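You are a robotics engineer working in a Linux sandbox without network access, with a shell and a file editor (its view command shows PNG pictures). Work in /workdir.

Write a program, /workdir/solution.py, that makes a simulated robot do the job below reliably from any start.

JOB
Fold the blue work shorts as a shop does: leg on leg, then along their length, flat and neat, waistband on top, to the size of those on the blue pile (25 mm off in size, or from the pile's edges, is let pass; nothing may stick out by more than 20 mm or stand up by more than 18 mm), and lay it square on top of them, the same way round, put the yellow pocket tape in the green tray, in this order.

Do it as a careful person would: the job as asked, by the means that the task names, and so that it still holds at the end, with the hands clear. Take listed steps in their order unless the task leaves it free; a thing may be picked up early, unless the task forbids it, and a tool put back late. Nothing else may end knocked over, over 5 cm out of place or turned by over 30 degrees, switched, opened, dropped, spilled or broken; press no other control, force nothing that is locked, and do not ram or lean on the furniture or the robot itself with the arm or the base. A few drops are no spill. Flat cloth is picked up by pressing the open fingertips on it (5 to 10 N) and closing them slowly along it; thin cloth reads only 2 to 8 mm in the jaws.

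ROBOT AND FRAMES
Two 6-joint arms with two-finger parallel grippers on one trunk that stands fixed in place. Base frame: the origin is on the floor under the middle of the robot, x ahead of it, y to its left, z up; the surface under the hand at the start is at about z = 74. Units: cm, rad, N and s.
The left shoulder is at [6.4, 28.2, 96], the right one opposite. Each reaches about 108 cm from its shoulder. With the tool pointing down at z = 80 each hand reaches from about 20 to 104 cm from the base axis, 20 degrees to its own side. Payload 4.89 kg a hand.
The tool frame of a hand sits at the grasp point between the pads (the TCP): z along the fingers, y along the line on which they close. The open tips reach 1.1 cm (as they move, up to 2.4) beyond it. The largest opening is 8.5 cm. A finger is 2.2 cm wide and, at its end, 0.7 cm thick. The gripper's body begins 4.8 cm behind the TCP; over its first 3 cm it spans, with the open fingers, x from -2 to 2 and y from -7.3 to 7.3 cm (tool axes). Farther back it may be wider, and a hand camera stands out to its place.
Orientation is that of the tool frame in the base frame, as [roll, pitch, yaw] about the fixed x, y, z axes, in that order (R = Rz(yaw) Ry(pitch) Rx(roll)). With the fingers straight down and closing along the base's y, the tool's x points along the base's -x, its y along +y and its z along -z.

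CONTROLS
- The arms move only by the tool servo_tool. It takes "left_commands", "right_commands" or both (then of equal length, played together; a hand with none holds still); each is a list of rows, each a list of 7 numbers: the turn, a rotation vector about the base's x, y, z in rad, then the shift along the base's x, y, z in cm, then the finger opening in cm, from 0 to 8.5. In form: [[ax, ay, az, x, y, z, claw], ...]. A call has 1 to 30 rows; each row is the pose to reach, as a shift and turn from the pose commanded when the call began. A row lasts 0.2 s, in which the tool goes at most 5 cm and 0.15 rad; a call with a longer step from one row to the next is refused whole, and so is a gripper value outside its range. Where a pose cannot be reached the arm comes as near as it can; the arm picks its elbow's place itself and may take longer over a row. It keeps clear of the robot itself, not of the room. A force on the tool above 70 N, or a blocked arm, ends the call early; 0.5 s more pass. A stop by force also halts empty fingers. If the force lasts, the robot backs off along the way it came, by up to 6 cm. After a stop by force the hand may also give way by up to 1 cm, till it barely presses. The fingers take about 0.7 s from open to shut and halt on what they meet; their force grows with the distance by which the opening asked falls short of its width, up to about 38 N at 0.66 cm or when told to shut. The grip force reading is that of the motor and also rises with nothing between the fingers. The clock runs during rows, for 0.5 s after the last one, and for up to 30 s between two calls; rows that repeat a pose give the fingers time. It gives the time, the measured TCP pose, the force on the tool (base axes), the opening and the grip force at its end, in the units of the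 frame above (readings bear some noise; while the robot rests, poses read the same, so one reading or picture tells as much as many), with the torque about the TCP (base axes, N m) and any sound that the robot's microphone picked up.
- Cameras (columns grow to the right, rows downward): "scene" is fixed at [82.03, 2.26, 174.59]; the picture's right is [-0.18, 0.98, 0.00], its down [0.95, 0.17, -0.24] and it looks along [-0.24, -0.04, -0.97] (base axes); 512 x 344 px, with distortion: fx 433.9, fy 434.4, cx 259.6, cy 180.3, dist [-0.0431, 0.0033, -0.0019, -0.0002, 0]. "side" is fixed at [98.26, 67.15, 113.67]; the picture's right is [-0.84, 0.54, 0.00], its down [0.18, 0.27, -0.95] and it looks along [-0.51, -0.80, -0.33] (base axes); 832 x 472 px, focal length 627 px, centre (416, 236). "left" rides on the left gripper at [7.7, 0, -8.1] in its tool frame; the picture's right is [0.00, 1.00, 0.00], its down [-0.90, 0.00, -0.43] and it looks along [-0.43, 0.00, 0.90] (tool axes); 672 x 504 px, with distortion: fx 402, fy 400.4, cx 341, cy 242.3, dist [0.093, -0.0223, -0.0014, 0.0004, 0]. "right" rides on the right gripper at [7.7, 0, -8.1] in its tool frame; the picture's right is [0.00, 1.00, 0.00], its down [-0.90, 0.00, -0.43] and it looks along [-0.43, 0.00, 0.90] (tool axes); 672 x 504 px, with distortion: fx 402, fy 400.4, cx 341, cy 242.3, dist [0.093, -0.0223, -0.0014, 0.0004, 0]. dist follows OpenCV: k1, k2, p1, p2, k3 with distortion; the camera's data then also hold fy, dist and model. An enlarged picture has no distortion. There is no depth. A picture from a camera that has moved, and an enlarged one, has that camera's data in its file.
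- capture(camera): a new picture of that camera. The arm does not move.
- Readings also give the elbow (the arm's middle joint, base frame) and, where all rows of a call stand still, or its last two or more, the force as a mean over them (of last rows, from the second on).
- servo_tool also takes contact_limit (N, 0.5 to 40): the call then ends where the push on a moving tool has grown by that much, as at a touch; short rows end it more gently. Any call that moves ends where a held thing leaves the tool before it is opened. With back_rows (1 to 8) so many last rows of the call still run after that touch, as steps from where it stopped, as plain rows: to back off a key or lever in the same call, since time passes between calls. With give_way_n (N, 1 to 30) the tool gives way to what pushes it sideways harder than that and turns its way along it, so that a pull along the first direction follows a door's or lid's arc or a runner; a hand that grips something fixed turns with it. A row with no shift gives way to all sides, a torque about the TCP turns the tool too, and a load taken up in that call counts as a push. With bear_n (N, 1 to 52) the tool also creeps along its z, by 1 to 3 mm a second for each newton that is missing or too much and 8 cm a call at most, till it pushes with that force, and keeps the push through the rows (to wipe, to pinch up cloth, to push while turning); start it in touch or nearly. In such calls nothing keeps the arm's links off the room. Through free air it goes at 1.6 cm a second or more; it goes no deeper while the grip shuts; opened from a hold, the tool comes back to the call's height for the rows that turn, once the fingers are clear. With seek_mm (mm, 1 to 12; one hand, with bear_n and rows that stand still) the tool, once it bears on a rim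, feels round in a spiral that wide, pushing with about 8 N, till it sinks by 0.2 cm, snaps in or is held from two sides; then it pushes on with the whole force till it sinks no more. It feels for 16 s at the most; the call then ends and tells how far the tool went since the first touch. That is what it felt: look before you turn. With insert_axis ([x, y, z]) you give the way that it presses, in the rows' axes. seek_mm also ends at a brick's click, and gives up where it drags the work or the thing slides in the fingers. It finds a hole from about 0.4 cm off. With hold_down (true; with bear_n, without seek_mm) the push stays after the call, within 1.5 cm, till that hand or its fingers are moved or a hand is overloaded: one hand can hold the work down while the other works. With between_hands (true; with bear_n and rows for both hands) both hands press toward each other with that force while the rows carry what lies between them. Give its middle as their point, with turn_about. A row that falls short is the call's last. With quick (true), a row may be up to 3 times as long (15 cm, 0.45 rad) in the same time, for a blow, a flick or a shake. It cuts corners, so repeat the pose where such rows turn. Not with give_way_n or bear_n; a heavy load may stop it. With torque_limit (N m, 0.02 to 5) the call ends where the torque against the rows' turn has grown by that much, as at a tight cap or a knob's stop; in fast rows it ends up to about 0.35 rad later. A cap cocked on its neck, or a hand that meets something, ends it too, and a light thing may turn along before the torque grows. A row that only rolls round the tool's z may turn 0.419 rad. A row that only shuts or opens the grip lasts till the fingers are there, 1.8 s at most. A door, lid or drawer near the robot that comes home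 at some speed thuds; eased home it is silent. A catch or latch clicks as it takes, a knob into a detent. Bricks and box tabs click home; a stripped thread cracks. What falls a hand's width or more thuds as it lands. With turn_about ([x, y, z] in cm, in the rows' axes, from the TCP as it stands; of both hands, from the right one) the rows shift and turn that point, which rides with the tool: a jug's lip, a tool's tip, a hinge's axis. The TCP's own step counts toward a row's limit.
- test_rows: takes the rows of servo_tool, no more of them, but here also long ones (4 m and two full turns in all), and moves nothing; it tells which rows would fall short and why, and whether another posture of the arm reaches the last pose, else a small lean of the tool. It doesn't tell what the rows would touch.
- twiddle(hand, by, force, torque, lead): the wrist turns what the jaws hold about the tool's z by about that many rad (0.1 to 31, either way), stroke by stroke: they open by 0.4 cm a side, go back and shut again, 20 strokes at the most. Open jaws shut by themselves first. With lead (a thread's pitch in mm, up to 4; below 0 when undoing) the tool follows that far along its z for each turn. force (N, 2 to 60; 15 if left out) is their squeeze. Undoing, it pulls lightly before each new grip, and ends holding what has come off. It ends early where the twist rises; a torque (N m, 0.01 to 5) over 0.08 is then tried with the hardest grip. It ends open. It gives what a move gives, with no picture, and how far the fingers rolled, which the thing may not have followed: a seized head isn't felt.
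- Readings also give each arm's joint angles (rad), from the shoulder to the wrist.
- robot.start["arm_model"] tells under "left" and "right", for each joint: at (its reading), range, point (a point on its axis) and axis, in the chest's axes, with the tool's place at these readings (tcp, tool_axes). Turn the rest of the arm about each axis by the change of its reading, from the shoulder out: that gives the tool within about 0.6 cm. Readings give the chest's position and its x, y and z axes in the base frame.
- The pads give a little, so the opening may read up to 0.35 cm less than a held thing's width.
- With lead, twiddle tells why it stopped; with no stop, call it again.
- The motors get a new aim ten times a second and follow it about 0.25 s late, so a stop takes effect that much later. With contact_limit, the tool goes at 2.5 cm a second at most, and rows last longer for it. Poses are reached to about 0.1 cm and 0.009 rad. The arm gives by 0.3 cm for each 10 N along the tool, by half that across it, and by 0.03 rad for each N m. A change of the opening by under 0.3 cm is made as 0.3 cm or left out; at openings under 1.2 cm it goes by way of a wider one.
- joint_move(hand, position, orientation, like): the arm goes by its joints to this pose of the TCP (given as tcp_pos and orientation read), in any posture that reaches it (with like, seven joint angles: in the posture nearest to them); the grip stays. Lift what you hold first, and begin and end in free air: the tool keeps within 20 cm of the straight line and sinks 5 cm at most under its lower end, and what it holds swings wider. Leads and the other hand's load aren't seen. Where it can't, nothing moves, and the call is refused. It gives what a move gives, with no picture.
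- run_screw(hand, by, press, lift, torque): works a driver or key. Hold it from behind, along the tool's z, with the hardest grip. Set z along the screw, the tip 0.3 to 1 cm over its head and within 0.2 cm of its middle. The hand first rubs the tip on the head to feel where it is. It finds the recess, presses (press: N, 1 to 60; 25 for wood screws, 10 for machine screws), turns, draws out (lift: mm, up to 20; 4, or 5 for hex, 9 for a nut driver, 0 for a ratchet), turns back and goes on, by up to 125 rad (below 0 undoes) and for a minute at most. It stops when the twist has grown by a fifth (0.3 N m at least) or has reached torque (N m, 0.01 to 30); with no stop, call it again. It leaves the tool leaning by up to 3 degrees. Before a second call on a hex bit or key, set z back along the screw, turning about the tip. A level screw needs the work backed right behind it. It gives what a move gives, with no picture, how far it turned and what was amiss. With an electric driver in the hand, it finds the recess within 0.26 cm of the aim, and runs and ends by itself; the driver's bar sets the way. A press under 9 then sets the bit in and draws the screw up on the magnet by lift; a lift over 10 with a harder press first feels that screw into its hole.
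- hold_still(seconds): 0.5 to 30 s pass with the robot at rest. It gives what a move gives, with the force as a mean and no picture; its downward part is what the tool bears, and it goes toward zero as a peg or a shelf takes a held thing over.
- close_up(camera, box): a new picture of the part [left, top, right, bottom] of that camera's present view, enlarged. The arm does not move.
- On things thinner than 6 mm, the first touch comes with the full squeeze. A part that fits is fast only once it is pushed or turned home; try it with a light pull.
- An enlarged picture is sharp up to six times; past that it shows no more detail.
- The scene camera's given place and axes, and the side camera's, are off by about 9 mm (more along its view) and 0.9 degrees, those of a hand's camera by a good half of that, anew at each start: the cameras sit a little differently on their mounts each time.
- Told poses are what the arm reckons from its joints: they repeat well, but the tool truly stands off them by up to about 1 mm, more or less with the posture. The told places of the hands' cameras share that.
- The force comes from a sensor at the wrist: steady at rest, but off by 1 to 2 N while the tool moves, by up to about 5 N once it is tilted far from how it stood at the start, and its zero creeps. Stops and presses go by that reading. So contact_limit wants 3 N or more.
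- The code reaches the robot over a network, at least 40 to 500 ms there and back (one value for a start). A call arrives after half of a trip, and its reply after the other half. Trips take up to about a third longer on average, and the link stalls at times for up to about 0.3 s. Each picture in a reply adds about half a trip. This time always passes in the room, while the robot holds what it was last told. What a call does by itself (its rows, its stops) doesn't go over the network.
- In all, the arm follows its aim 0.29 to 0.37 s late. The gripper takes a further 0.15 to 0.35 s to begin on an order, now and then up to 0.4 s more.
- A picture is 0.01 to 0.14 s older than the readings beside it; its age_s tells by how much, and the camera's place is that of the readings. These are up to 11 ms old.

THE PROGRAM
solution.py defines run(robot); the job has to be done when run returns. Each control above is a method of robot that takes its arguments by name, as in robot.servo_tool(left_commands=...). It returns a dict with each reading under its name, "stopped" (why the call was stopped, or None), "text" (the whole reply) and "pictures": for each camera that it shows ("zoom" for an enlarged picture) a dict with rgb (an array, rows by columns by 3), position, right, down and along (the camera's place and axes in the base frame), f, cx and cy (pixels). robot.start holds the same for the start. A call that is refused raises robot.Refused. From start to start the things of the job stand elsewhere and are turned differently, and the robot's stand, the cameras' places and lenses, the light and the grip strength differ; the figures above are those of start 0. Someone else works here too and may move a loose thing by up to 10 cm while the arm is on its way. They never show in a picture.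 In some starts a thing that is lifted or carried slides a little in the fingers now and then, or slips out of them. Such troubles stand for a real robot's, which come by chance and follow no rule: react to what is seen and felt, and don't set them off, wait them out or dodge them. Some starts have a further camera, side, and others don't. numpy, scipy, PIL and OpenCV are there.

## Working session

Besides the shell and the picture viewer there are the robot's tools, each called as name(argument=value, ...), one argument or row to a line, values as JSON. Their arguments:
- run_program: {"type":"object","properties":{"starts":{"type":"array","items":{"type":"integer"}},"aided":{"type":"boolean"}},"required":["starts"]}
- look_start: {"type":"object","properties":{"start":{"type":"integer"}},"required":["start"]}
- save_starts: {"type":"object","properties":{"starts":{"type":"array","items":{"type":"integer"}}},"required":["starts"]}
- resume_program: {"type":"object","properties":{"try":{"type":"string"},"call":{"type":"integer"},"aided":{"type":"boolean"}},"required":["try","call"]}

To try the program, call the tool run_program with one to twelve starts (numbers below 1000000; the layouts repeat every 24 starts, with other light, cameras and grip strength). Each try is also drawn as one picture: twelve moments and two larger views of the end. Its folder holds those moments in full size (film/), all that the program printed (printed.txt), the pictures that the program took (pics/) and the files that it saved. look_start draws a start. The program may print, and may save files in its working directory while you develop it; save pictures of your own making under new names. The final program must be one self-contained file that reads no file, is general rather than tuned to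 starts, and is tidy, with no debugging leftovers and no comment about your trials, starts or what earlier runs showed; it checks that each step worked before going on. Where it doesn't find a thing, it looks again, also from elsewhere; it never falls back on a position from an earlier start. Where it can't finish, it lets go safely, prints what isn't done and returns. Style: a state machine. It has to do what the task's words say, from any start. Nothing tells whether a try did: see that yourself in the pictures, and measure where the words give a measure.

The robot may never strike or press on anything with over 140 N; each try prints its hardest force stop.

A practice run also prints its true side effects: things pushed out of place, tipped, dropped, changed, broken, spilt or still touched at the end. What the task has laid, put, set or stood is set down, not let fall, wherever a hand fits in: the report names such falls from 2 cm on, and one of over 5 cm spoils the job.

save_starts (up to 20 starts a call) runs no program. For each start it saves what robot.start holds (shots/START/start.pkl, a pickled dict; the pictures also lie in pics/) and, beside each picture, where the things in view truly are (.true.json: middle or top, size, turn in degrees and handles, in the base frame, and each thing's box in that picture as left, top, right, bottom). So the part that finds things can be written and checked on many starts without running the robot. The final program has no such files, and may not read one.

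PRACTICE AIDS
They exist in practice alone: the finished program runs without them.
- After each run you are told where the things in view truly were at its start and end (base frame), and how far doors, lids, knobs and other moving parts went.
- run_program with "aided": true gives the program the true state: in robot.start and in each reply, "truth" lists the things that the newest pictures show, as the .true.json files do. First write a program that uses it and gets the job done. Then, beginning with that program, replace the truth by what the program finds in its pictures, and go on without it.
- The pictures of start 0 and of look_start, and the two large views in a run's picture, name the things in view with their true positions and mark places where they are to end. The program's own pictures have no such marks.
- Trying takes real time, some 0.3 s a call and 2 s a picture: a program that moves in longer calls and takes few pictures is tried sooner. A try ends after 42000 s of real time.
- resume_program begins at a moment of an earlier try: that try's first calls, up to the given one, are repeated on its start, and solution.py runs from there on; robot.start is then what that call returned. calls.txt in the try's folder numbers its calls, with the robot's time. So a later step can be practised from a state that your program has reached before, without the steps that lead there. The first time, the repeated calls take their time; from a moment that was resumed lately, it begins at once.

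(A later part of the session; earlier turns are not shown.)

```bash
cd /workdir; sed -n 1,370p dev/job.py
```

```text
# ---------------------------------------------------------------- the table

class Scene:
    """What is known of the table and of the things on it, and where there is room."""

    def __init__(self, arm):
        self.arm = arm
        self.table = self.pile = self.tray = self.tape = None

    def take_stock(self, pics):
        """Tells whether the pictures show all the things."""
        self.pile = find_pile(pics, self.table)
        self.tray = first(find_tray(pic, self.table) for pic in pics[::-1])
        self.tape = first(find_tape(pic, self.table) for pic in pics[::-1])
        return all((self.pile, self.tray, self.tape))

    def pile_mask(self):
        return Grid.fill(self.pile.place(PILE_OUTLINE))

    def tray_mask(self):
        return Grid.fill(self.tray.place(TRAY_OUTLINE))

    def shorts(self, pics):
        views = [TopView(pic, TABLE_Z + 0.7, self.table.mask) for pic in pics]
        cloth = cloth_in(views) & (self.table.clearance(Grid.XY) > -0.5) & ~Grid.morph(self.pile_mask(), cv2.MORPH_DILATE, 2.0)
        parts = Grid.blobs(Grid.morph(Grid.morph(cloth, cv2.MORPH_CLOSE, 0.5), cv2.MORPH_OPEN, 0.5), 100.0)
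        return Shorts(views, parts[0]) if parts else None

    def parking_place(self, shorts):
        """Free table within both hands' reach, as far to the pile's side as can be."""
        places = Grid.XY[::2, ::2].reshape(-1, 2)
        free = (self.table.clearance(places) > 5.0) & (Grid.outside(self.pile_mask() | self.tray_mask())(places) > 7.0)
        free &= (shorts.outside(places) > 8.0) & ((places - self.tray.origin) @ self.table.across > 0.0)
        for arm in self.arm.values():
            free &= np.linalg.norm(places - arm.base[:2], axis=1) < 89.0
        return places[free][np.argmin(places[free] @ (self.table.across + 0.5 * self.table.inward))] if free.any() else None

    def best_frame(self, yaws, lies, sweeps, reaches, liking):
        """The frame in which cloth lies on free table, sweeps over no thing and is within the hands' reach."""
        origins = Grid.XY[::8, ::8].reshape(-1, 2)
        origins = origins[(self.table.clearance(origins) > 2.0) & (origins[:, 0] < 106.0)]
        pile = Grid.morph(self.pile_mask(), cv2.MORPH_DILATE, 2.5)
        loose = Grid.morph(self.tray_mask(), cv2.MORPH_DILATE, 2.5) | (np.linalg.norm(Grid.XY - self.tape.origin, axis=2) < 6.0)
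        taken, fragile = (self.table.clearance(Grid.XY) < 1.0) + 3.0 * (pile | loose), np.where(loose, 1.0, 0.1 * pile)
        best = (np.inf,)
        for yaw in yaws:
            frame = Frame((0.0, 0.0), yaw)
            cost = liking(origins, yaw) + 400.0 * Grid.read(fragile, origins[:, None] + frame.place(sweeps)).mean(1)
            for points, weight in lies:
                cost += weight * Grid.read(taken, origins[:, None] + frame.place(points)).mean(1)
            for hand, point, limit, weight in reaches:
                over = np.linalg.norm(origins + frame.place(point) - self.arm[hand].base[:2], axis=1) - limit
                cost += weight * (np.maximum(over, 0.0) + 0.08 * np.maximum(over + 10.0, 0.0))
            best = min(best, (cost.min(), yaw, *origins[np.argmin(cost)]))
        return Frame(best[2:], best[1])

    def place_to_spread(self):
        """At the middle of the edge that the hands hold, with the cloth ahead of it."""
        shape = patch((0.0, 38.0), (-28.0, 28.0), 9)
        ends = [(h, (ahead, -26.0 * SIDE[h]), limit, weight) for h in HANDS for ahead, limit, weight in ((0.0, 93.0, 3.0), (41.0, 99.0, 0.4))]
        return self.best_frame(self.table.yaw + np.arange(-15.0, 46.0, 15.0), [(shape, 150.0), (patch((-2.5, 0.0), (-26.0, 26.0), 4), 40.0)],
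                               shape, ends, lambda o, yaw: 0.05 * (abs(yaw) + np.abs(o[:, 1])) + 0.3 * np.maximum(44.0 - o[:, 0], 0.0))

    def place_to_open_out(self):
        """At the middle of the waist, with the legs towards the robot."""
        return self.best_frame(np.arange(-45.0, 21.0, 5.0), [(patch((-33.0, 1.0), (-22.0, 22.0)), 200.0), (patch((-45.0, -33.0), (-22.0, 22.0)), 6.0)],
                               patch((-70.0, 1.0), (-25.0, 25.0), 14),
                               [("left", (0.0, -16.0), 101.0, 3.0), ("right", (0.0, 16.0), 103.0, 3.0), ("right", (-26.0, 0.0), 92.0, 3.0)],
                               lambda o, yaw: 0.1 * abs(yaw - 5.0) + 0.15 * np.maximum(80.0 - o[:, 0], 0.0))

    def place_to_double(self, waist_hand, droop):
        """At the waist's end of the fold, with the waist's hand on its own side of the other."""
        shape, side = along_outline(HALF_SHORTS, 3.0), SIDE[waist_hand]
        return self.best_frame(side * np.arange(5.0, 56.0, 5.0), [(patch((-32.0, -22.0), (0.0, 29.0), 6), 300.0), (shape, 60.0)],
                               np.vstack([shape + trail * direction(90.0 + droop) for trail in (0.0, 8.0, 16.0)]),
                               [(waist_hand, (0.0, 0.0), 100.0, 3.0), (OTHER[waist_hand], (-SEAM, 2.0), 97.0, 3.0), ("right", (-27.0, 25.0), 94.0, 3.0)],
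                               lambda o, yaw: 0.15 * abs(side * yaw - 20.0) + 0.15 * np.maximum(80.0 - o[:, 0], 0.0))


# ---------------------------------------------------------------- handling

Pinch = namedtuple("Pinch", "cost yaw pose")


class Hands:
    """The handling steps that the job is made of."""

    CLEAR_Z = TABLE_Z + 14.0
    NEAREST = 34.0
    LEAST_GAP = -3.5

    def __init__(self, body):
        self.body, self.arm = body, body.arm
        self.twist = {h: -90.0 for h in HANDS}

    def above(self, hand, pose, height):
        """The pose raised, and drawn in as far as the reach asks."""
        pos = pose.pos + height * UP
        inward = at(unit((self.arm[hand].base - pos)[:2]), 0.0)
        for _ in range(12):
            if not self.arm[hand].reaches(pos, pose.rot):
                pos = pos + inward
        return pose._replace(pos=pos)

    def travel(self, goals, move=None):
        """Free hands go to the goals clear of the table; an idle hand makes way."""
        move = move or self.body.move()
        for idle in set(HANDS) - set(goals) - set(self.holding()):
            if self.body.gap({**goals, idle: move.end(idle)}) < 8.0:
                goals = {**goals, idle: Pose(np.array([44.0, 46.0 * SIDE[idle], 116.0]), DOWN, WIDE)}
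        ends = {h: move.end(h) for h in HANDS}
        apart = np.array([0.0, 7.0 if self.body.gap(ends) < 2.0 else 0.0, 0.0])
        low = {h: self.above(h, ends[h]._replace(pos=ends[h].pos + SIDE[h] * apart), self.CLEAR_Z - ends[h].pos[2])
               for h in goals if ends[h].pos[2] < self.CLEAR_Z - 2.0}
        if low:
            move.to(low, step=6.0)
        wound = {h: Pose(None, turn(move.end(h).rot[:, 2], -self.arm[h].roll(move.end(h))) @ move.end(h).rot) for h, goal in goals.items()
                 if abs(self.arm[h].roll(goal) - self.arm[h].roll(move.end(h))) > 140.0}
        return (move.to(wound, step=12.0) if wound else move).to(goals, step=10.0)

    def look(self, goals):
        self.travel(goals).wait(goals, 1).run()
        return [self.body.capture(hand) for hand in goals]

    def look_at(self, places, distance):
        """Pictures of a place for each hand, taken together where the arms leave each other room."""
        goals = {h: self.body.viewpoint(h, xy, distance) for h, xy in places.items()}
        if len(goals) == 2 and self.body.gap(goals) < 0.0:
            return [self.look({h: goal})[0] for h, goal in goals.items()]
        return self.look(goals)

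    def look_over(self, centre, distance):
        return self.look({h: self.body.viewpoint(h, centre + (0.0, 15.0 * SIDE[h]), distance, 0.0) for h in HANDS})

    # -- the tape

    def tape_pose(self, hand, xy, yaw, z):
        """Fingers round the tape, closing across the heading yaw."""
        arm, pos = self.arm[hand], at(xy, z)
        yaw = arm.azimuth(pos) + wrap(yaw - arm.azimuth(pos), 180.0)
        return first(Pose(pos, rot) for rot in (tool(yaw, tilt, arm.azimuth(pos)) for tilt in range(0, 31, 5)) if arm.reaches(pos, rot))

    def take_tape(self, hand, xy, yaw):
        pose = self.tape_pose(hand, xy, yaw, TAPE_GRIP_Z)
        if not pose:
            raise Trouble("the tape is out of reach")
        self.travel({hand: self.above(hand, pose, 9.0)._replace(grip=WIDE)}).to({hand: self.above(hand, pose, 4.5)}, step=3.0).run()
        self.body.move().to({hand: pose}, step=1.0).run(contact_limit=8.0)
        self.body.move().to({hand: Pose(grip=3.8)}).run()
        self.check_tape(hand)

    def has_tape(self, hand):
        return self.body.aim[hand].grip == 3.8 and self.body.opening(hand) > 4.3

    def check_tape(self, hand):
        if not self.has_tape(hand):
            raise Trouble("the tape is not in the fingers")

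    def carry_tape(self, hand, corners_of_way, yaw, things):
        """Carries the tape just over the table, rising only over the things in its way."""
        way = [self.body.pos(hand)[:2], *corners_of_way]
        route = np.vstack([line_between(p, q, 4.0)[1:] for p, q in zip(way, way[1:])])
        heights = np.clip(9.0 - Grid.outside(things)(np.vstack([way[:1], route])), 1.4, 10.0)
        move = self.body.move().shift([hand], heights[0] * UP, step=3.0)
        for xy, height in zip(route, heights[1:]):
            pose = self.tape_pose(hand, xy, yaw, TAPE_GRIP_Z + height)
            if not pose:
                raise Trouble("the tape's way is out of reach")
            move.to({hand: pose}, step=6.0)
        return move

    def set_tape_down(self, hand):
        """Lowers the tape till it touches, then opens."""
        drop = self.body.pos(hand)[2] - TAPE_GRIP_Z
        self.body.move().shift([hand], -(drop + 0.1) * UP, step=0.6).play(contact_limit=4.0)
        self.body.move().shift([hand], 0.1 * UP, grip=self.body.opening(hand) + 1.4).wait([hand], 3).shift([hand], 6.0 * UP, step=3.0).run()

    # -- pinching cloth

    def pinch_options(self, hand, xy, yaw, slack=0, height=0.0, opening=4.5, leans=(0,)):
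        """Open fingertips on the cloth at xy, closing across the heading yaw or nearly so."""
        arm, options = self.arm[hand], []
        azimuth, reach = arm.azimuth(xy), FINGERTIP - 0.017 * opening ** 2
        for change, least in product(range(-slack, slack + 1, 15), leans):
            turned = azimuth + wrap(yaw + change - azimuth, 180.0)
            for tilt in range(least, 51, 5):
                sin, cos = np.sin(np.radians(tilt)), np.cos(np.radians(tilt))
                pose = Pose(at(xy - (reach - 1.0) * sin * direction(turned), TABLE_Z + height + 0.6 + reach * cos + 0.9 * abs(sin)),
                            tool(turned, tilt), opening)
                if arm.reaches(pose.pos, pose.rot):
                    options.append(Pinch(abs(tilt) + 0.4 * abs(change), turned, pose))
                    break
        return sorted(options, key=lambda option: option.cost)

    def pinch_pair(self, places, **manner):
        """The most upright pinches at two places and headings that leave room between the arms, with their cost."""
        options = [self.pinch_options(h, *places[h], **manner)[:5] for h in HANDS]
        rated = [(self.body.gap({"left": left.pose, "right": right.pose}), left, right) for left, right in product(*options)]
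        return min(((left.cost + right.cost + 8.0 * max(-gap, 0.0), {"left": left, "right": right})
                    for gap, left, right in rated if gap > self.LEAST_GAP), key=lambda r: r[0], default=(np.inf, None))

    def note_twist(self, pinches):
        """Notes how the pinching hands stand to the line between both hands."""
        left, right = (pinches[h].pose.tip if h in pinches else self.tips()[h] for h in HANDS)
        self.twist.update({h: pinch.yaw - heading(left - right) for h, pinch in pinches.items()})

    def pinch(self, pinches, ease=0.0):
        """Pinches the cloth up; if a hand misses, the pinching hands let go again."""
        poses = {h: pinch.pose for h, pinch in pinches.items()}
        self.note_twist(pinches)
        move = self.travel({h: self.above(h, pose, 11.0) for h, pose in poses.items()})
        move.to({h: self.above(h, pose, 2.5) for h, pose in poses.items()}, step=4.3).to(poses, rows=2).run()
        self.body.move().wait(poses, 3).wait(poses, 6, grip=0.0).wait(poses, 3).run(bear_n=7.0)
        middle = np.mean([pose.pos for pose in poses.values()], axis=0)
        self.body.move().to({h: self.above(h, pose._replace(pos=pose.pos + ease * unit(middle - pose.pos), grip=0.0), 4.0)
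                             for h, pose in poses.items()}, step=2.0).run()
        if not set(poses) <= set(self.holding()):
            self.let_go(self.body.move().to({h: Pose(pose.pos + 0.5 * UP) for h, pose in poses.items()}), poses).run()
            raise Trouble("a pinch missed the cloth")

    def holding(self):
        return [h for h in HANDS if self.body.aim[h].grip == 0.0 and self.body.opening(h) > 0.09]

    def check_holds(self, hands=HANDS):
        if not set(hands) <= set(self.holding()):
            raise Trouble("the cloth slipped out")

    def let_go(self, move, hands, opening=3.0):
        """Opens, and draws the fingers back along themselves."""
        move.wait(hands, 2, grip=opening).wait(hands, 3)
        return move.to({h: Pose(move.end(h).pos - 5.0 * move.end(h).rot[:, 2]) for h in hands}, step=2.5)

    # -- carrying cloth

    def tips(self):
        return {h: Pose(self.body.pos(h), self.body.rot(h)).tip for h in HANDS}

    def span(self):
        return dist(*self.tips().values())

    def held_at(self, hand, tip, yaw, lean=np.eye(3)):
        """The pose of a hand that holds cloth, turned with it as far as the wrist allows."""
        azimuth = self.arm[hand].azimuth(tip)
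        return self.arm[hand].leaning(tip, lean @ tool(azimuth + np.clip(wrap(yaw - azimuth), -145.0, 145.0)))

    def pair(self, tips, roll=0.0):
        """Both hands with their fingertips there and rolled ahead round the line between them, or None if out of reach."""
        line, found = unit(tips["left"] - tips["right"]), None
        slope = np.degrees(np.arcsin(line[2]))
        for apart in range(0, 31, 6):
            poses = {h: self.held_at(h, tips[h], heading(line) + self.twist[h],
                                     turn(-line, roll) @ turn(np.cross(line, UP), slope - SIDE[h] * apart)) for h in HANDS}
            if not all(poses.values()):
                break
            found = poses
            if self.body.gap(poses) > -1.5:
                break
        return found

    def abreast(self, frame, ahead, span, height, roll=0.0):
        return self.pair({h: at(frame.place((ahead, -SIDE[h] * span / 2)), TABLE_Z + height) for h in HANDS}, roll)

    def lift(self, move, height):
        """Raises both hands' fingertips straight up."""
        return move.to({h: self.arm[h].leaning(move.end(h).tip + height * UP, move.end(h).rot) or self.above(h, move.end(h), height) for h in HANDS})

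    def carry(self, move, goals, step=5.0):
        """Takes both hands to the goals with an easy start and stop, keeping the cloth between them taut."""
        if not goals:
            raise Trouble("the arms cannot hold the cloth there")
        starts = {h: move.end(h) for h in HANDS}
        spins = {h: Rotation.from_matrix(goals[h].rot @ starts[h].rot.T).as_rotvec() for h in HANDS}
        middles = [(p["left"].tip + p["right"].tip) / 2 for p in (starts, goals)]
        lines = [p["left"].tip - p["right"].tip for p in (starts, goals)]
        rows = max(max(dist(starts[h].tip, goals[h].tip) / step, np.linalg.norm(spins[h]) / (0.035 * step)) for h in HANDS)
        for s in np.linspace(0.0, 1.0, int(1.5 * rows) + 3)[1:-1]:
            s = s * s * (3 - 2 * s)
            half = unit(mix(*lines, s)) * mix(*np.linalg.norm(lines, axis=1), s) / 2
            poses = {h: self.arm[h].leaning(mix(*middles, s) + SIDE[h] * half, Rotation.from_rotvec(s * spins[h]).as_matrix() @ starts[h].rot)
                     for h in HANDS}
            if all(poses.values()):
                move.to(poses, step=12.0)
        return move.to(goals, step=12.0)

    def tighten(self, most):
        """Draws the hands apart till the cloth is taut; returns the span."""
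        self.check_holds()
        tips = self.tips()
        half = unit(tips["left"] - tips["right"]) * max(most - self.span(), 1.0) / 2
        self.body.move().to({h: Pose(self.body.pos(h) + SIDE[h] * half) for h in HANDS}, step=1.0).play(contact_limit=4.0)
        self.check_holds()
        return self.span()

    def drape(self, ends, drag, depth, run, roll=0.0):
        """Poses that lay hanging cloth down by drawing it along the heading drag till the fingertips are at ends."""
        way = at(direction(drag), 0.0)
        lead = {h: ends[h] @ way - min(end @ way for end in ends.values()) for h in HANDS}
        most, path = max(lead.values()), []
        for left in np.linspace(1.0, 0.0, int(np.hypot(depth + most, run + most) / 4.6) + 2):
            rise = {h: max(left * (depth + most) - most + lead[h], 0.0) for h in HANDS}
            path.append(self.pair({h: ends[h] + (rise[h] + 1.5) * UP - (rise[h] + left * (run - depth)) * way for h in HANDS},
                                  roll * max(1.0 - 3.0 * left, 0.0)))
        return path + [self.pair(ends, roll)]

    def longest_drape(self, ends, drag, depth, longest, roll=0.0):
        """The drape with the longest run that the arms can make."""
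        for run, share in product(np.arange(longest, depth / 2, -3.0), (1.0, 0.5)):
            path = self.drape(ends, drag, depth, run, share * roll)
            if all(path) and all(p.tip[0] > self.NEAREST for p in path[0].values()) and min(map(self.body.gap, path[::-2])) > self.LEAST_GAP:
                return path
        return None

    def follow(self, move, path, step=7.0):
        if not (path and all(path)):
            raise Trouble("the arms cannot lay the cloth there")
        for poses in path:
            move.to(poses, step=step)
        return move


# ---------------------------------------------------------------- the job

class State(Enum):
    SURVEY = auto()
    CALIBRATE = auto()
    PARK_TAPE = auto()
    INSPECT = auto()
    LIFT_HEAP = auto()
    TAKE_TAIL = auto()
    REGRIP = auto()
    SPREAD = auto()
    OPEN_OUT = auto()
    LEG_ON_LEG = auto()
    CHECK_LEGS = auto()
    FOLD = auto()
    STACK = auto()
    CHECK_STACK = auto()
    STOW_TAPE = auto()
    CHECK_TAPE = auto()
    DONE = auto()
    GIVE_UP = auto()


class Job:
    """The state machine: each state is the method of its name and returns the next state."""

    MOST_VISITS = 8
    LOOKOUTS = ((46.0, 27.0, 128.0, 0.0, -12.0), (58.0, 27.0, 134.0, 0.0, 18.0), (50.0, 48.0, 130.0, 25.0, 10.0), (72.0, 20.0, 130.0, 0.0, 25.0))
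    SPREAD_HEIGHT = 41.0
    DROOP = 36.0
    FOLD_AT = 26.8
    INSET = 2.5
    HANG = 29.5
    DIRECT = True

    def __init__(self, robot):
        self.body = Body(robot)
        self.hands = Hands(self.body)
        self.scene = Scene(self.body.arm)
        self.visits = Counter()
        self.undone = ["fold the shorts and lay them on the pile", "put the tape in the tray"]
        self.overview = []
        self.where = self.shorts = self.waist = self.seam = self.laid = self.doubled = None

    def run(self):
        state = State.SURVEY
        while state not in (State.DONE, State.GIVE_UP):
            self.visits[state] += 1
```

```bash
cd /workdir; sed -n 370,729p dev/job.py
```

```text
            self.visits[state] += 1
            try:
                state = self.step(state) if self.visits[state] <= self.MOST_VISITS else State.GIVE_UP
            except (Trouble, self.body.robot.Refused) as trouble:
                print(f"{state.name}: {trouble}")
                state = self.after_trouble(state)
        if state is State.GIVE_UP:
            self.put_down()
        for task in self.undone:
            print("Not done:", task)

    def step(self, state):
        return getattr(self, state.name.lower())()

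    def after_trouble(self, state):
        held = self.hands.holding()
        if held:
            return State.SPREAD if len(held) == 2 else State.TAKE_TAIL
        if state in (State.SURVEY, State.CALIBRATE, State.PARK_TAPE, State.STOW_TAPE, State.CHECK_TAPE, State.CHECK_STACK):
            return state
        return State.CHECK_LEGS if state is State.FOLD else State.INSPECT

    def put_down(self):
        """Sets down whatever the hands hold and raises them."""
        try:
            self.drop_tape()
            held = self.hands.holding()
            if held:
                self.body.move().to({h: Pose(at(self.body.pos(h), TABLE_Z + 8.0)) for h in held}, step=2.0).play(contact_limit=6.0)
                self.hands.let_go(self.body.move(), held).play()
            self.hands.travel({h: Pose(np.array([46.0, 30.0 * SIDE[h], 115.0]), DOWN, WIDE) for h in HANDS}).play()
        except (Trouble, self.body.robot.Refused) as trouble:
            print("While letting go:", trouble)

    # -- finding the things

    def survey(self):
        pics = []
        for x, y, z, yaw, tilt in self.LOOKOUTS:
            pics += self.hands.look({h: Pose(np.array([x, SIDE[h] * y, z]), tool(SIDE[h] * yaw, tilt), WIDE) for h in HANDS})
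            if len(pics) > 2:
                self.scene.table = Table([TopView(pic) for pic in pics])
                self.shorts = self.scene.take_stock(pics) and self.scene.shorts(pics)
                if self.shorts:
                    self.overview, self.where = pics, self.shorts.middle
                    return State.CALIBRATE
        raise Trouble("not all the things are in view")

    def calibrate(self):
        """Each hand's camera sights one thing from several sides, which tells how it sits on its mount."""
        scene = self.scene
        things = sorted([(scene.tape, find_tape, TAPE_LABEL_Z), (scene.tray, find_tray, TRAY_MIDDLE_Z)], key=lambda t: -t[0].origin[1])
        marks, pics = dict(zip(HANDS, things)), []
        for distance, swing in ((50.0, -55.0), (32.0, 55.0)):
            goals = {h: self.body.viewpoint(h, mark.origin, distance, self.body.arm[h].azimuth(mark.origin) + SIDE[h] * swing)
                     for h, (mark, _, _) in marks.items()}
            pics += self.hands.look(goals) if self.body.gap(goals) > 0.0 else [self.hands.look({h: goals[h]})[0] for h in HANDS]
        pics, errors = self.overview + pics, {}
        for hand, (_, find, z) in marks.items():
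            seen = [(pic, find(pic, scene.table)) for pic in pics if pic["camera"] == hand]
            if seen[-1][1] and seen[-2][1]:
                error, miss = mounting_error([(pic, at(mark.origin, z)) for pic, mark in seen if mark])
                errors.update({hand: error} if miss < 0.5 else {})
        if len(errors) < 2 and self.visits[State.CALIBRATE] < 3:
            return State.SURVEY
        self.body.mounting.update(errors)
        pics = [remounted(pic, self.body.mounting[pic["camera"]]) for pic in pics]
        return State.PARK_TAPE if scene.take_stock(pics) else State.SURVEY

    def see_tape(self, hand):
        """Looks for the tape from close by, then from farther off, then all over the table."""
        table = self.scene.table
        for place, distance in ((self.scene.tape.origin, 34.0), (self.scene.tape.origin, 60.0),
                                (table.middle + 25.0 * table.across, 70.0), (table.middle - 25.0 * table.across, 70.0)):
            pic, = self.hands.look_at({hand: place}, distance)
            tape = find_tape(pic, table)
            if tape:
                self.scene.tape, self.scene.tray = tape, find_tray(pic, table) or self.scene.tray
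                return tape.origin
        raise Trouble("the tape is not in view")

    def see_tray(self, hand):
        for distance in (36.0, 62.0):
            tray = find_tray(self.hands.look_at({hand: self.scene.tray.origin}, distance)[0], self.scene.table)
            if tray:
                self.scene.tray = tray
                return tray
        raise Trouble("the tray is not in view")

    # -- the tape

    def hand_for(self, *places):
        """The hand that reaches all the places best."""
        return min(HANDS, key=lambda h: max(dist(place, self.body.arm[h].base[:2]) for place in places))

    def drop_tape(self):
        for hand in filter(self.hands.has_tape, HANDS):
            self.hands.set_tape_down(hand)

    def park_tape(self):
        """Moves the tape to the tray's side, out of the way of the shorts."""
        scene = self.scene
        self.drop_tape()
        place = scene.parking_place(self.shorts)
        if place is None or dist(place, scene.tape.origin) < 4.0 or self.visits[State.PARK_TAPE] > 4:
            return State.INSPECT
        hand = self.hand_for(scene.tape.origin, place)
        start = self.see_tape(hand)
        bend = mix(start + ((place - start) @ scene.table.inward) * scene.table.inward, place, 0.25)
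        self.hands.take_tape(hand, start, scene.table.yaw)
        way = [bend, place] if scene.table.clearance(bend) > 4.0 else [place]
        self.hands.carry_tape(hand, way, scene.table.yaw, scene.pile_mask() | scene.tray_mask() | self.shorts.mask).run()
        self.hands.check_tape(hand)
        self.hands.set_tape_down(hand)
        scene.tape = Frame(place, 0.0)
        return State.INSPECT

    def stow_tape(self):
        scene = self.scene
        self.drop_tape()
        hand = self.hand_for(scene.tape.origin, scene.tray.origin)
        tray = self.see_tray(hand)
        self.hands.take_tape(hand, self.see_tape(hand), tray.yaw + 90.0)
        tray = scene.tray
        move = self.body.move().shift([hand], 4.2 * UP, step=2.5)
        goal = self.hands.tape_pose(hand, tray.origin, tray.yaw + 90.0, TAPE_GRIP_Z + 4.2)
        if not goal:
            raise Trouble("the tray is out of reach")
        move.to({hand: goal}, smooth=True).run()
        self.hands.check_tape(hand)
        self.hands.set_tape_down(hand)
        scene.tape = tray
        return State.CHECK_TAPE

    def check_tape(self):
        hand = self.hand_for(self.scene.tray.origin)
        along, across = np.abs(self.scene.tray.local(self.see_tape(hand)))
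        if along > 4.5 or across > 1.8:
            return State.STOW_TAPE
        self.undone.remove("put the tape in the tray")
        return State.DONE

    # -- opening the shorts out

    def inspect(self):
        """Looks at how the shorts lie and chooses the next step."""
        table = self.scene.table
        for distance in (60.0, 66.0, 72.0):
            self.shorts = self.scene.shorts(self.hands.look_over(self.where, distance))
            self.where = self.shorts.middle if self.shorts else table.middle + 15.0 * table.across
            if self.shorts and self.shorts.all_in_view(table):
                break
        if not self.shorts:
            raise Trouble("the shorts are not in view")
        self.waist = self.shorts.waist()
        if self.waist and self.waist.seam and (self.DIRECT and not self.visits[State.LEG_ON_LEG] or self.laid is None):
            band, crotch = self.waist.seam
            self.seam = Frame(band, heading(band - crotch)).place([(2.6, 0.0), (2.4 - dist(band, crotch), 0.0)])
            return State.LEG_ON_LEG
        if self.waist:
            return State.OPEN_OUT
        return State.REGRIP if self.shorts.area > 900.0 else State.LIFT_HEAP

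    def lift_heap(self):
        """One hand lifts the heap by a corner at its near side."""
        mask, inward = self.shorts.mask, self.scene.table.inward
        line = Grid.outline(mask)
        nearest = line[np.argmin(line @ inward)]
        found = sorted(corners(mask, 5.0), key=lambda c: c[2] + 3.0 * c[0] @ inward) + [(nearest, inward_at(mask, nearest), 180.0)]
        options = [{hand: pinch} for tip, way, _ in found for hand in HANDS
                   for pinch in self.hands.pinch_options(hand, tip + 3.0 * way, heading(way), 45)[:1] if hand == "left" or tip[1] < -20.0]
        if not options:
            raise Trouble("the shorts are out of reach")
        self.hands.pinch(options[(self.visits[State.LIFT_HEAP] - 1) % len(options)])
        return State.TAKE_TAIL

    def take_tail(self):
        """The holding hand trails the shorts across the table, and the other pinches their far end."""
        hands = self.hands
        holder = first(hands.holding())
        if not holder:
            return State.INSPECT
        taker, side, frame = OTHER[holder], SIDE[holder], self.scene.place_to_spread()
        self.where = frame.place((16.0, 0.0))
        move = hands.travel({taker: Pose(np.array([44.0, -46.0 * side, 116.0]), DOWN, WIDE)}) if hands.tips()[taker][1] * side > -35.0 else self.body.move()
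        tip = hands.tips()[holder]
        for place, height, step in ((tip, max(tip[2] - TABLE_Z, 33.6), 6.0), (frame.place((16.0, 22.0 * side)), 61.8, 6.0), (frame.place((16.0, -25.0 * side)), 24.6, 5.0)):
            hands.follow(move, [{holder: hands.held_at(holder, at(place, TABLE_Z + height), frame.yaw)}], step).wait([holder], 2 * (height > 60.0))
        for along, height in ((10.0, 24.6), (-8.0, 12.0)):
            hands.follow(move, [{holder: hands.held_at(holder, at(frame.place((16.0, -25.0 * side)), TABLE_Z + height), frame.yaw)}])
            hands.travel({taker: self.body.viewpoint(taker, frame.place((16.0, along * side)), 48.0)}, move).wait([taker], 1).run()
            hands.check_holds([holder])
            tail, move = self.scene.shorts([self.body.capture(taker)]), self.body.move()
            if tail:
                break
        else:
            raise Trouble("the end of the shorts is not in view")
        line = Grid.outline(tail.mask)
        end = line[np.argmax(frame.local(line) @ (-0.42, 0.91 * side))]
        way = inward_at(tail.mask, end)
        pinch = first(hands.pinch_options(taker, end + (3.0 if self.visits[State.TAKE_TAIL] % 2 else 4.0) * way, heading(way), 45))
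        if not pinch:
            raise Trouble("the end of the shorts is out of reach")
        hands.pinch({taker: pinch})
        hands.twist = {holder: -90.0, taker: pinch.yaw - frame.yaw - 90.0}
        return State.SPREAD

    def regrip(self):
        """Takes two corners that are likely to bring the waistband into the open."""
        shorts, laid, options = self.shorts, self.laid, []
        by_the_legs = laid is not None and shorts.outside(mix(*laid, 0.5)) > 2.5
        for one, two in combinations(corners(shorts.mask, 3.0), 2):
            apart, sharp = dist(one[0], two[0]), -0.08 * (one[2] + two[2])
            fresh = [50.0 if laid is None else min(dist(corner[0], held) for held in laid) for corner in (one, two)]
            if apart < 22.0 or max(fresh) < 7.0:
                continue
            merit = sharp + (100.0 + min(fresh) if by_the_legs and apart < WAIST + 3.0 and min(fresh) > 20.0 else apart)
            for pair in ((one, two), (two, one)):
                cost, pinches = self.hands.pinch_pair({h: (tip + 3.0 * way, heading(way)) for h, (tip, way, _) in zip(HANDS, pair)}, slack=30)
                if pinches:
                    options.append((merit - 0.05 * cost - 0.03 * abs(wrap(heading(pair[0][0] - pair[1][0]) - 90.0)), pinches))
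        if not options:
            return State.LIFT_HEAP
        self.hands.pinch(max(options, key=lambda option: option[0])[1], ease=1.0)
        return State.SPREAD

    def spread(self):
        """Both hands stretch the shorts, swing them out and draw them back onto the table."""
        hands, height, frame = self.hands, self.SPREAD_HEIGHT, self.scene.place_to_spread()
        self.where = frame.place((16.0, 0.0))

        def farthest(span):
            return first(ahead for ahead in np.arange(height + 5.0, -20.0, -1.0) if hands.abreast(frame, ahead + 2.0, span, height)) or 0.0

        hands.follow(self.body.move(), [hands.abreast(frame, farthest(68.0) - 22.0, min(hands.span(), 56.0), height, 25.0)], 6.0).run()
        span = hands.tighten(70.0) - 1.5
        move = hands.follow(self.body.move(), [hands.abreast(frame, farthest(span), span, height, 25.0)], 7.5)
        hands.follow(move, [hands.abreast(frame, 3.0, span, 3.1)], 5.5)
        hands.follow(move, [hands.abreast(frame, 0.0, span, 0.7)], 2.0)
        self.laid = [move.end(h).tip[:2] for h in HANDS]
        self.release_flat(move)
        return State.INSPECT

    def release_flat(self, move):
        self.hands.let_go(move, HANDS, 5.0).run()

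    def open_out(self):
        """Both hands take the waistband and draw the shorts out flat, legs trailing."""
        hands = self.hands
        places = [(point + 1.0 * outward, heading(outward) + 90.0) for point, outward in self.waist.grips]
        _, pinches = min((hands.pinch_pair(dict(zip(HANDS, order)), slack=30) for order in (places, places[::-1])), key=lambda r: r[0])
        if not pinches:
            return State.REGRIP
        hands.pinch(pinches, ease=1.3)
        frame = self.scene.place_to_open_out()
        self.where, self.laid = frame.place((-22.0, 0.0)), None

        def path(span):
            return hands.longest_drape({h: at(frame.place((0.0, -SIDE[h] * span / 2)), TABLE_Z + 0.7) for h in HANDS}, frame.yaw, LENGTH, 64.0)

        hands.carry(hands.lift(self.body.move(), 12.0), first(path(min(hands.span(), 28.0)) or []), 6.0).run()
        self.release_flat(hands.follow(self.body.move(), path(hands.tighten(WAIST + 2.0) - 0.8)))
        return State.INSPECT

    # -- folding

    def leg_on_leg(self):
        """Lifted by both ends of the centre seam the shorts hang leg on leg, and are laid down so."""
        hands, (top, crotch) = self.hands, self.seam
        yaw, span = heading(top - crotch), dist(top, crotch) + 0.3
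        options = [(*hands.pinch_pair({h: (top, yaw), OTHER[h]: (crotch, yaw)}, leans=(-20, -10, 0, 10, 20)), h) for h in HANDS]
        for _, pinches, waist_hand in sorted((option for option in options if option[1]), key=lambda option: option[0]):
            frame = self.scene.place_to_double(waist_hand, self.DROOP)
            ends = {waist_hand: at(frame.place((-3.2, 2.0)), TABLE_Z + 1.5), OTHER[waist_hand]: at(frame.place((-3.2 - span, 2.0)), TABLE_Z + 1.5)}
            hands.note_twist(pinches)
            path = hands.longest_drape(ends, frame.yaw + 90.0 - self.DROOP, 38.0, 50.0, 45.0 * SIDE[waist_hand])
            if path:
                break
        else:
            return State.OPEN_OUT if self.waist else State.INSPECT
        hands.pinch(pinches)
        self.doubled, self.where, self.laid = frame, frame.place((-23.0, 14.0)), [end[:2] for end in ends.values()]
        hands.carry(hands.lift(self.body.move(), 18.0), path[0]).wait(HANDS, 2).run()
        hands.check_holds()
        hands.let_go(hands.follow(self.body.move(), path[1:]), HANDS, 2.6).run()
        return State.CHECK_LEGS

    def check_legs(self):
        scene = self.scene
        pics = self.hands.look_at({"left": self.where, "right": scene.pile.place(PILE_SIZE / 2)}, 54.0)
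        scene.pile = find_pile(pics[1:], scene.table) or find_pile(pics, scene.table) or scene.pile
        self.shorts = scene.shorts(pics[:1])
        if not self.shorts:
            return State.INSPECT
        self.doubled = self.shorts.doubled(self.doubled)
        shape = self.doubled.place(HALF_SHORTS)
        if self.shorts.covers(shape, scene.table, 2.5) > 0.97 and self.shorts.beyond(shape) < 3.5:
            return State.FOLD
        if self.shorts.covers(shape, scene.table, 2.5) > 0.75 and self.visits[State.LEG_ON_LEG] % 2:
            self.seam, self.waist = self.doubled.place([(-3.2, 2.4), (2.4 - RISE, 2.4)]), None
            return State.LEG_ON_LEG
        return State.INSPECT

    def fold(self):
        """Lifted by both ends of the line across them, the doubled shorts hang folded along their length."""
        frame = self.doubled
        width = 10.0 + self.shorts.edge(frame.place((-self.FOLD_AT, 10.0)), frame.b, 25.0)
        _, pinches = self.hands.pinch_pair({h: (frame.place((-self.FOLD_AT, b)), frame.yaw + 90.0) for h, b in zip(HANDS, (self.INSET, width - self.INSET))},
                                           height=0.3, opening=6.0, leans=(-20, -10, 0, 10, 20))
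        if not pinches:
            self.seam, self.waist = frame.place([(-3.2, 2.4), (2.4 - RISE, 2.4)]), None
            return State.LEG_ON_LEG
        self.hands.pinch(pinches)
        return State.STACK

    def over_pile(self, ahead, height, span, roll=0.0, lead=0.0):
        """Both hands hold the fold that far over the pile, the right one ahead by lead."""
        pile = self.scene.pile
        places = (ahead, self.INSET + 0.4), (ahead + lead, self.INSET + 0.4 + np.sqrt(span ** 2 - lead ** 2))
        return self.hands.pair({h: at(pile.place(ab), PILE_TOP + height) for h, ab in zip(HANDS, places)}, roll)

    def stack(self):
        """The hanging shorts touch the pile's far edge with their waistband and are drawn down onto it."""
        hands, span = self.hands, self.hands.span()
        reach = self.reach_over_pile(span)
        stride = float(np.clip(1.3 * (30.0 - reach), 0.0, 14.0))
        self.wind_up(hands.lift(self.body.move(), 22.0), reach, span, stride).run()
        hands.check_holds()
        self.swing(reach, span, stride, 1.0).run()
        hands.let_go(self.draw_down(reach, span), HANDS, 2.6).run()
        return State.CHECK_STACK

    def reach_over_pile(self, span):
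        reach = first(a for a in np.arange(30.0, 5.0, -1.0) if self.over_pile(a + 0.5, self.HANG, span) and self.over_pile(a + 0.5, 16.0, span))
        if not reach:
            raise Trouble("the pile is out of reach")
        return reach

    def wind_up(self, move, reach, span, stride):
        back = at(-2.0 * stride * self.scene.pile.a, 0.0)
        start = {h: pose._replace(pos=pose.pos + back) for h, pose in self.over_pile(reach, self.HANG, span).items()}
        return self.hands.carry(move, start, 4.0).wait(HANDS, 4)

    def swing(self, reach, span, stride, dip):
        """Where the hands do not reach the far edge, a short swing takes the waistband there."""
        move = self.body.move().to(self.over_pile(reach, self.HANG, span), step=14.5, rows=2).shift(HANDS, -dip * UP, step=14.5)
        return move.to(self.over_pile(reach, 20.0, span), step=10.0).wait(HANDS, 3)

    def draw_down(self, reach, span):
        path = [self.over_pile(mix(2.5, min(reach, 24.0), s), mix(2.3, 16.0 if reach < 22.0 else 19.0, s), span, 50.0 * (1.0 - s)) for s in np.linspace(1.0, 0.0, 8)]
        return self.hands.follow(self.body.move(), path + [self.over_pile(2.5, 1.3, span, 50.0)], 5.0)

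    def check_stack(self):
        self.hands.look_at({"right": self.scene.pile.place(PILE_SIZE / 2)}, 46.0)
        self.undone.pop(0)
        return State.STOW_TAPE


def run(robot):
    Job(robot).run()
```

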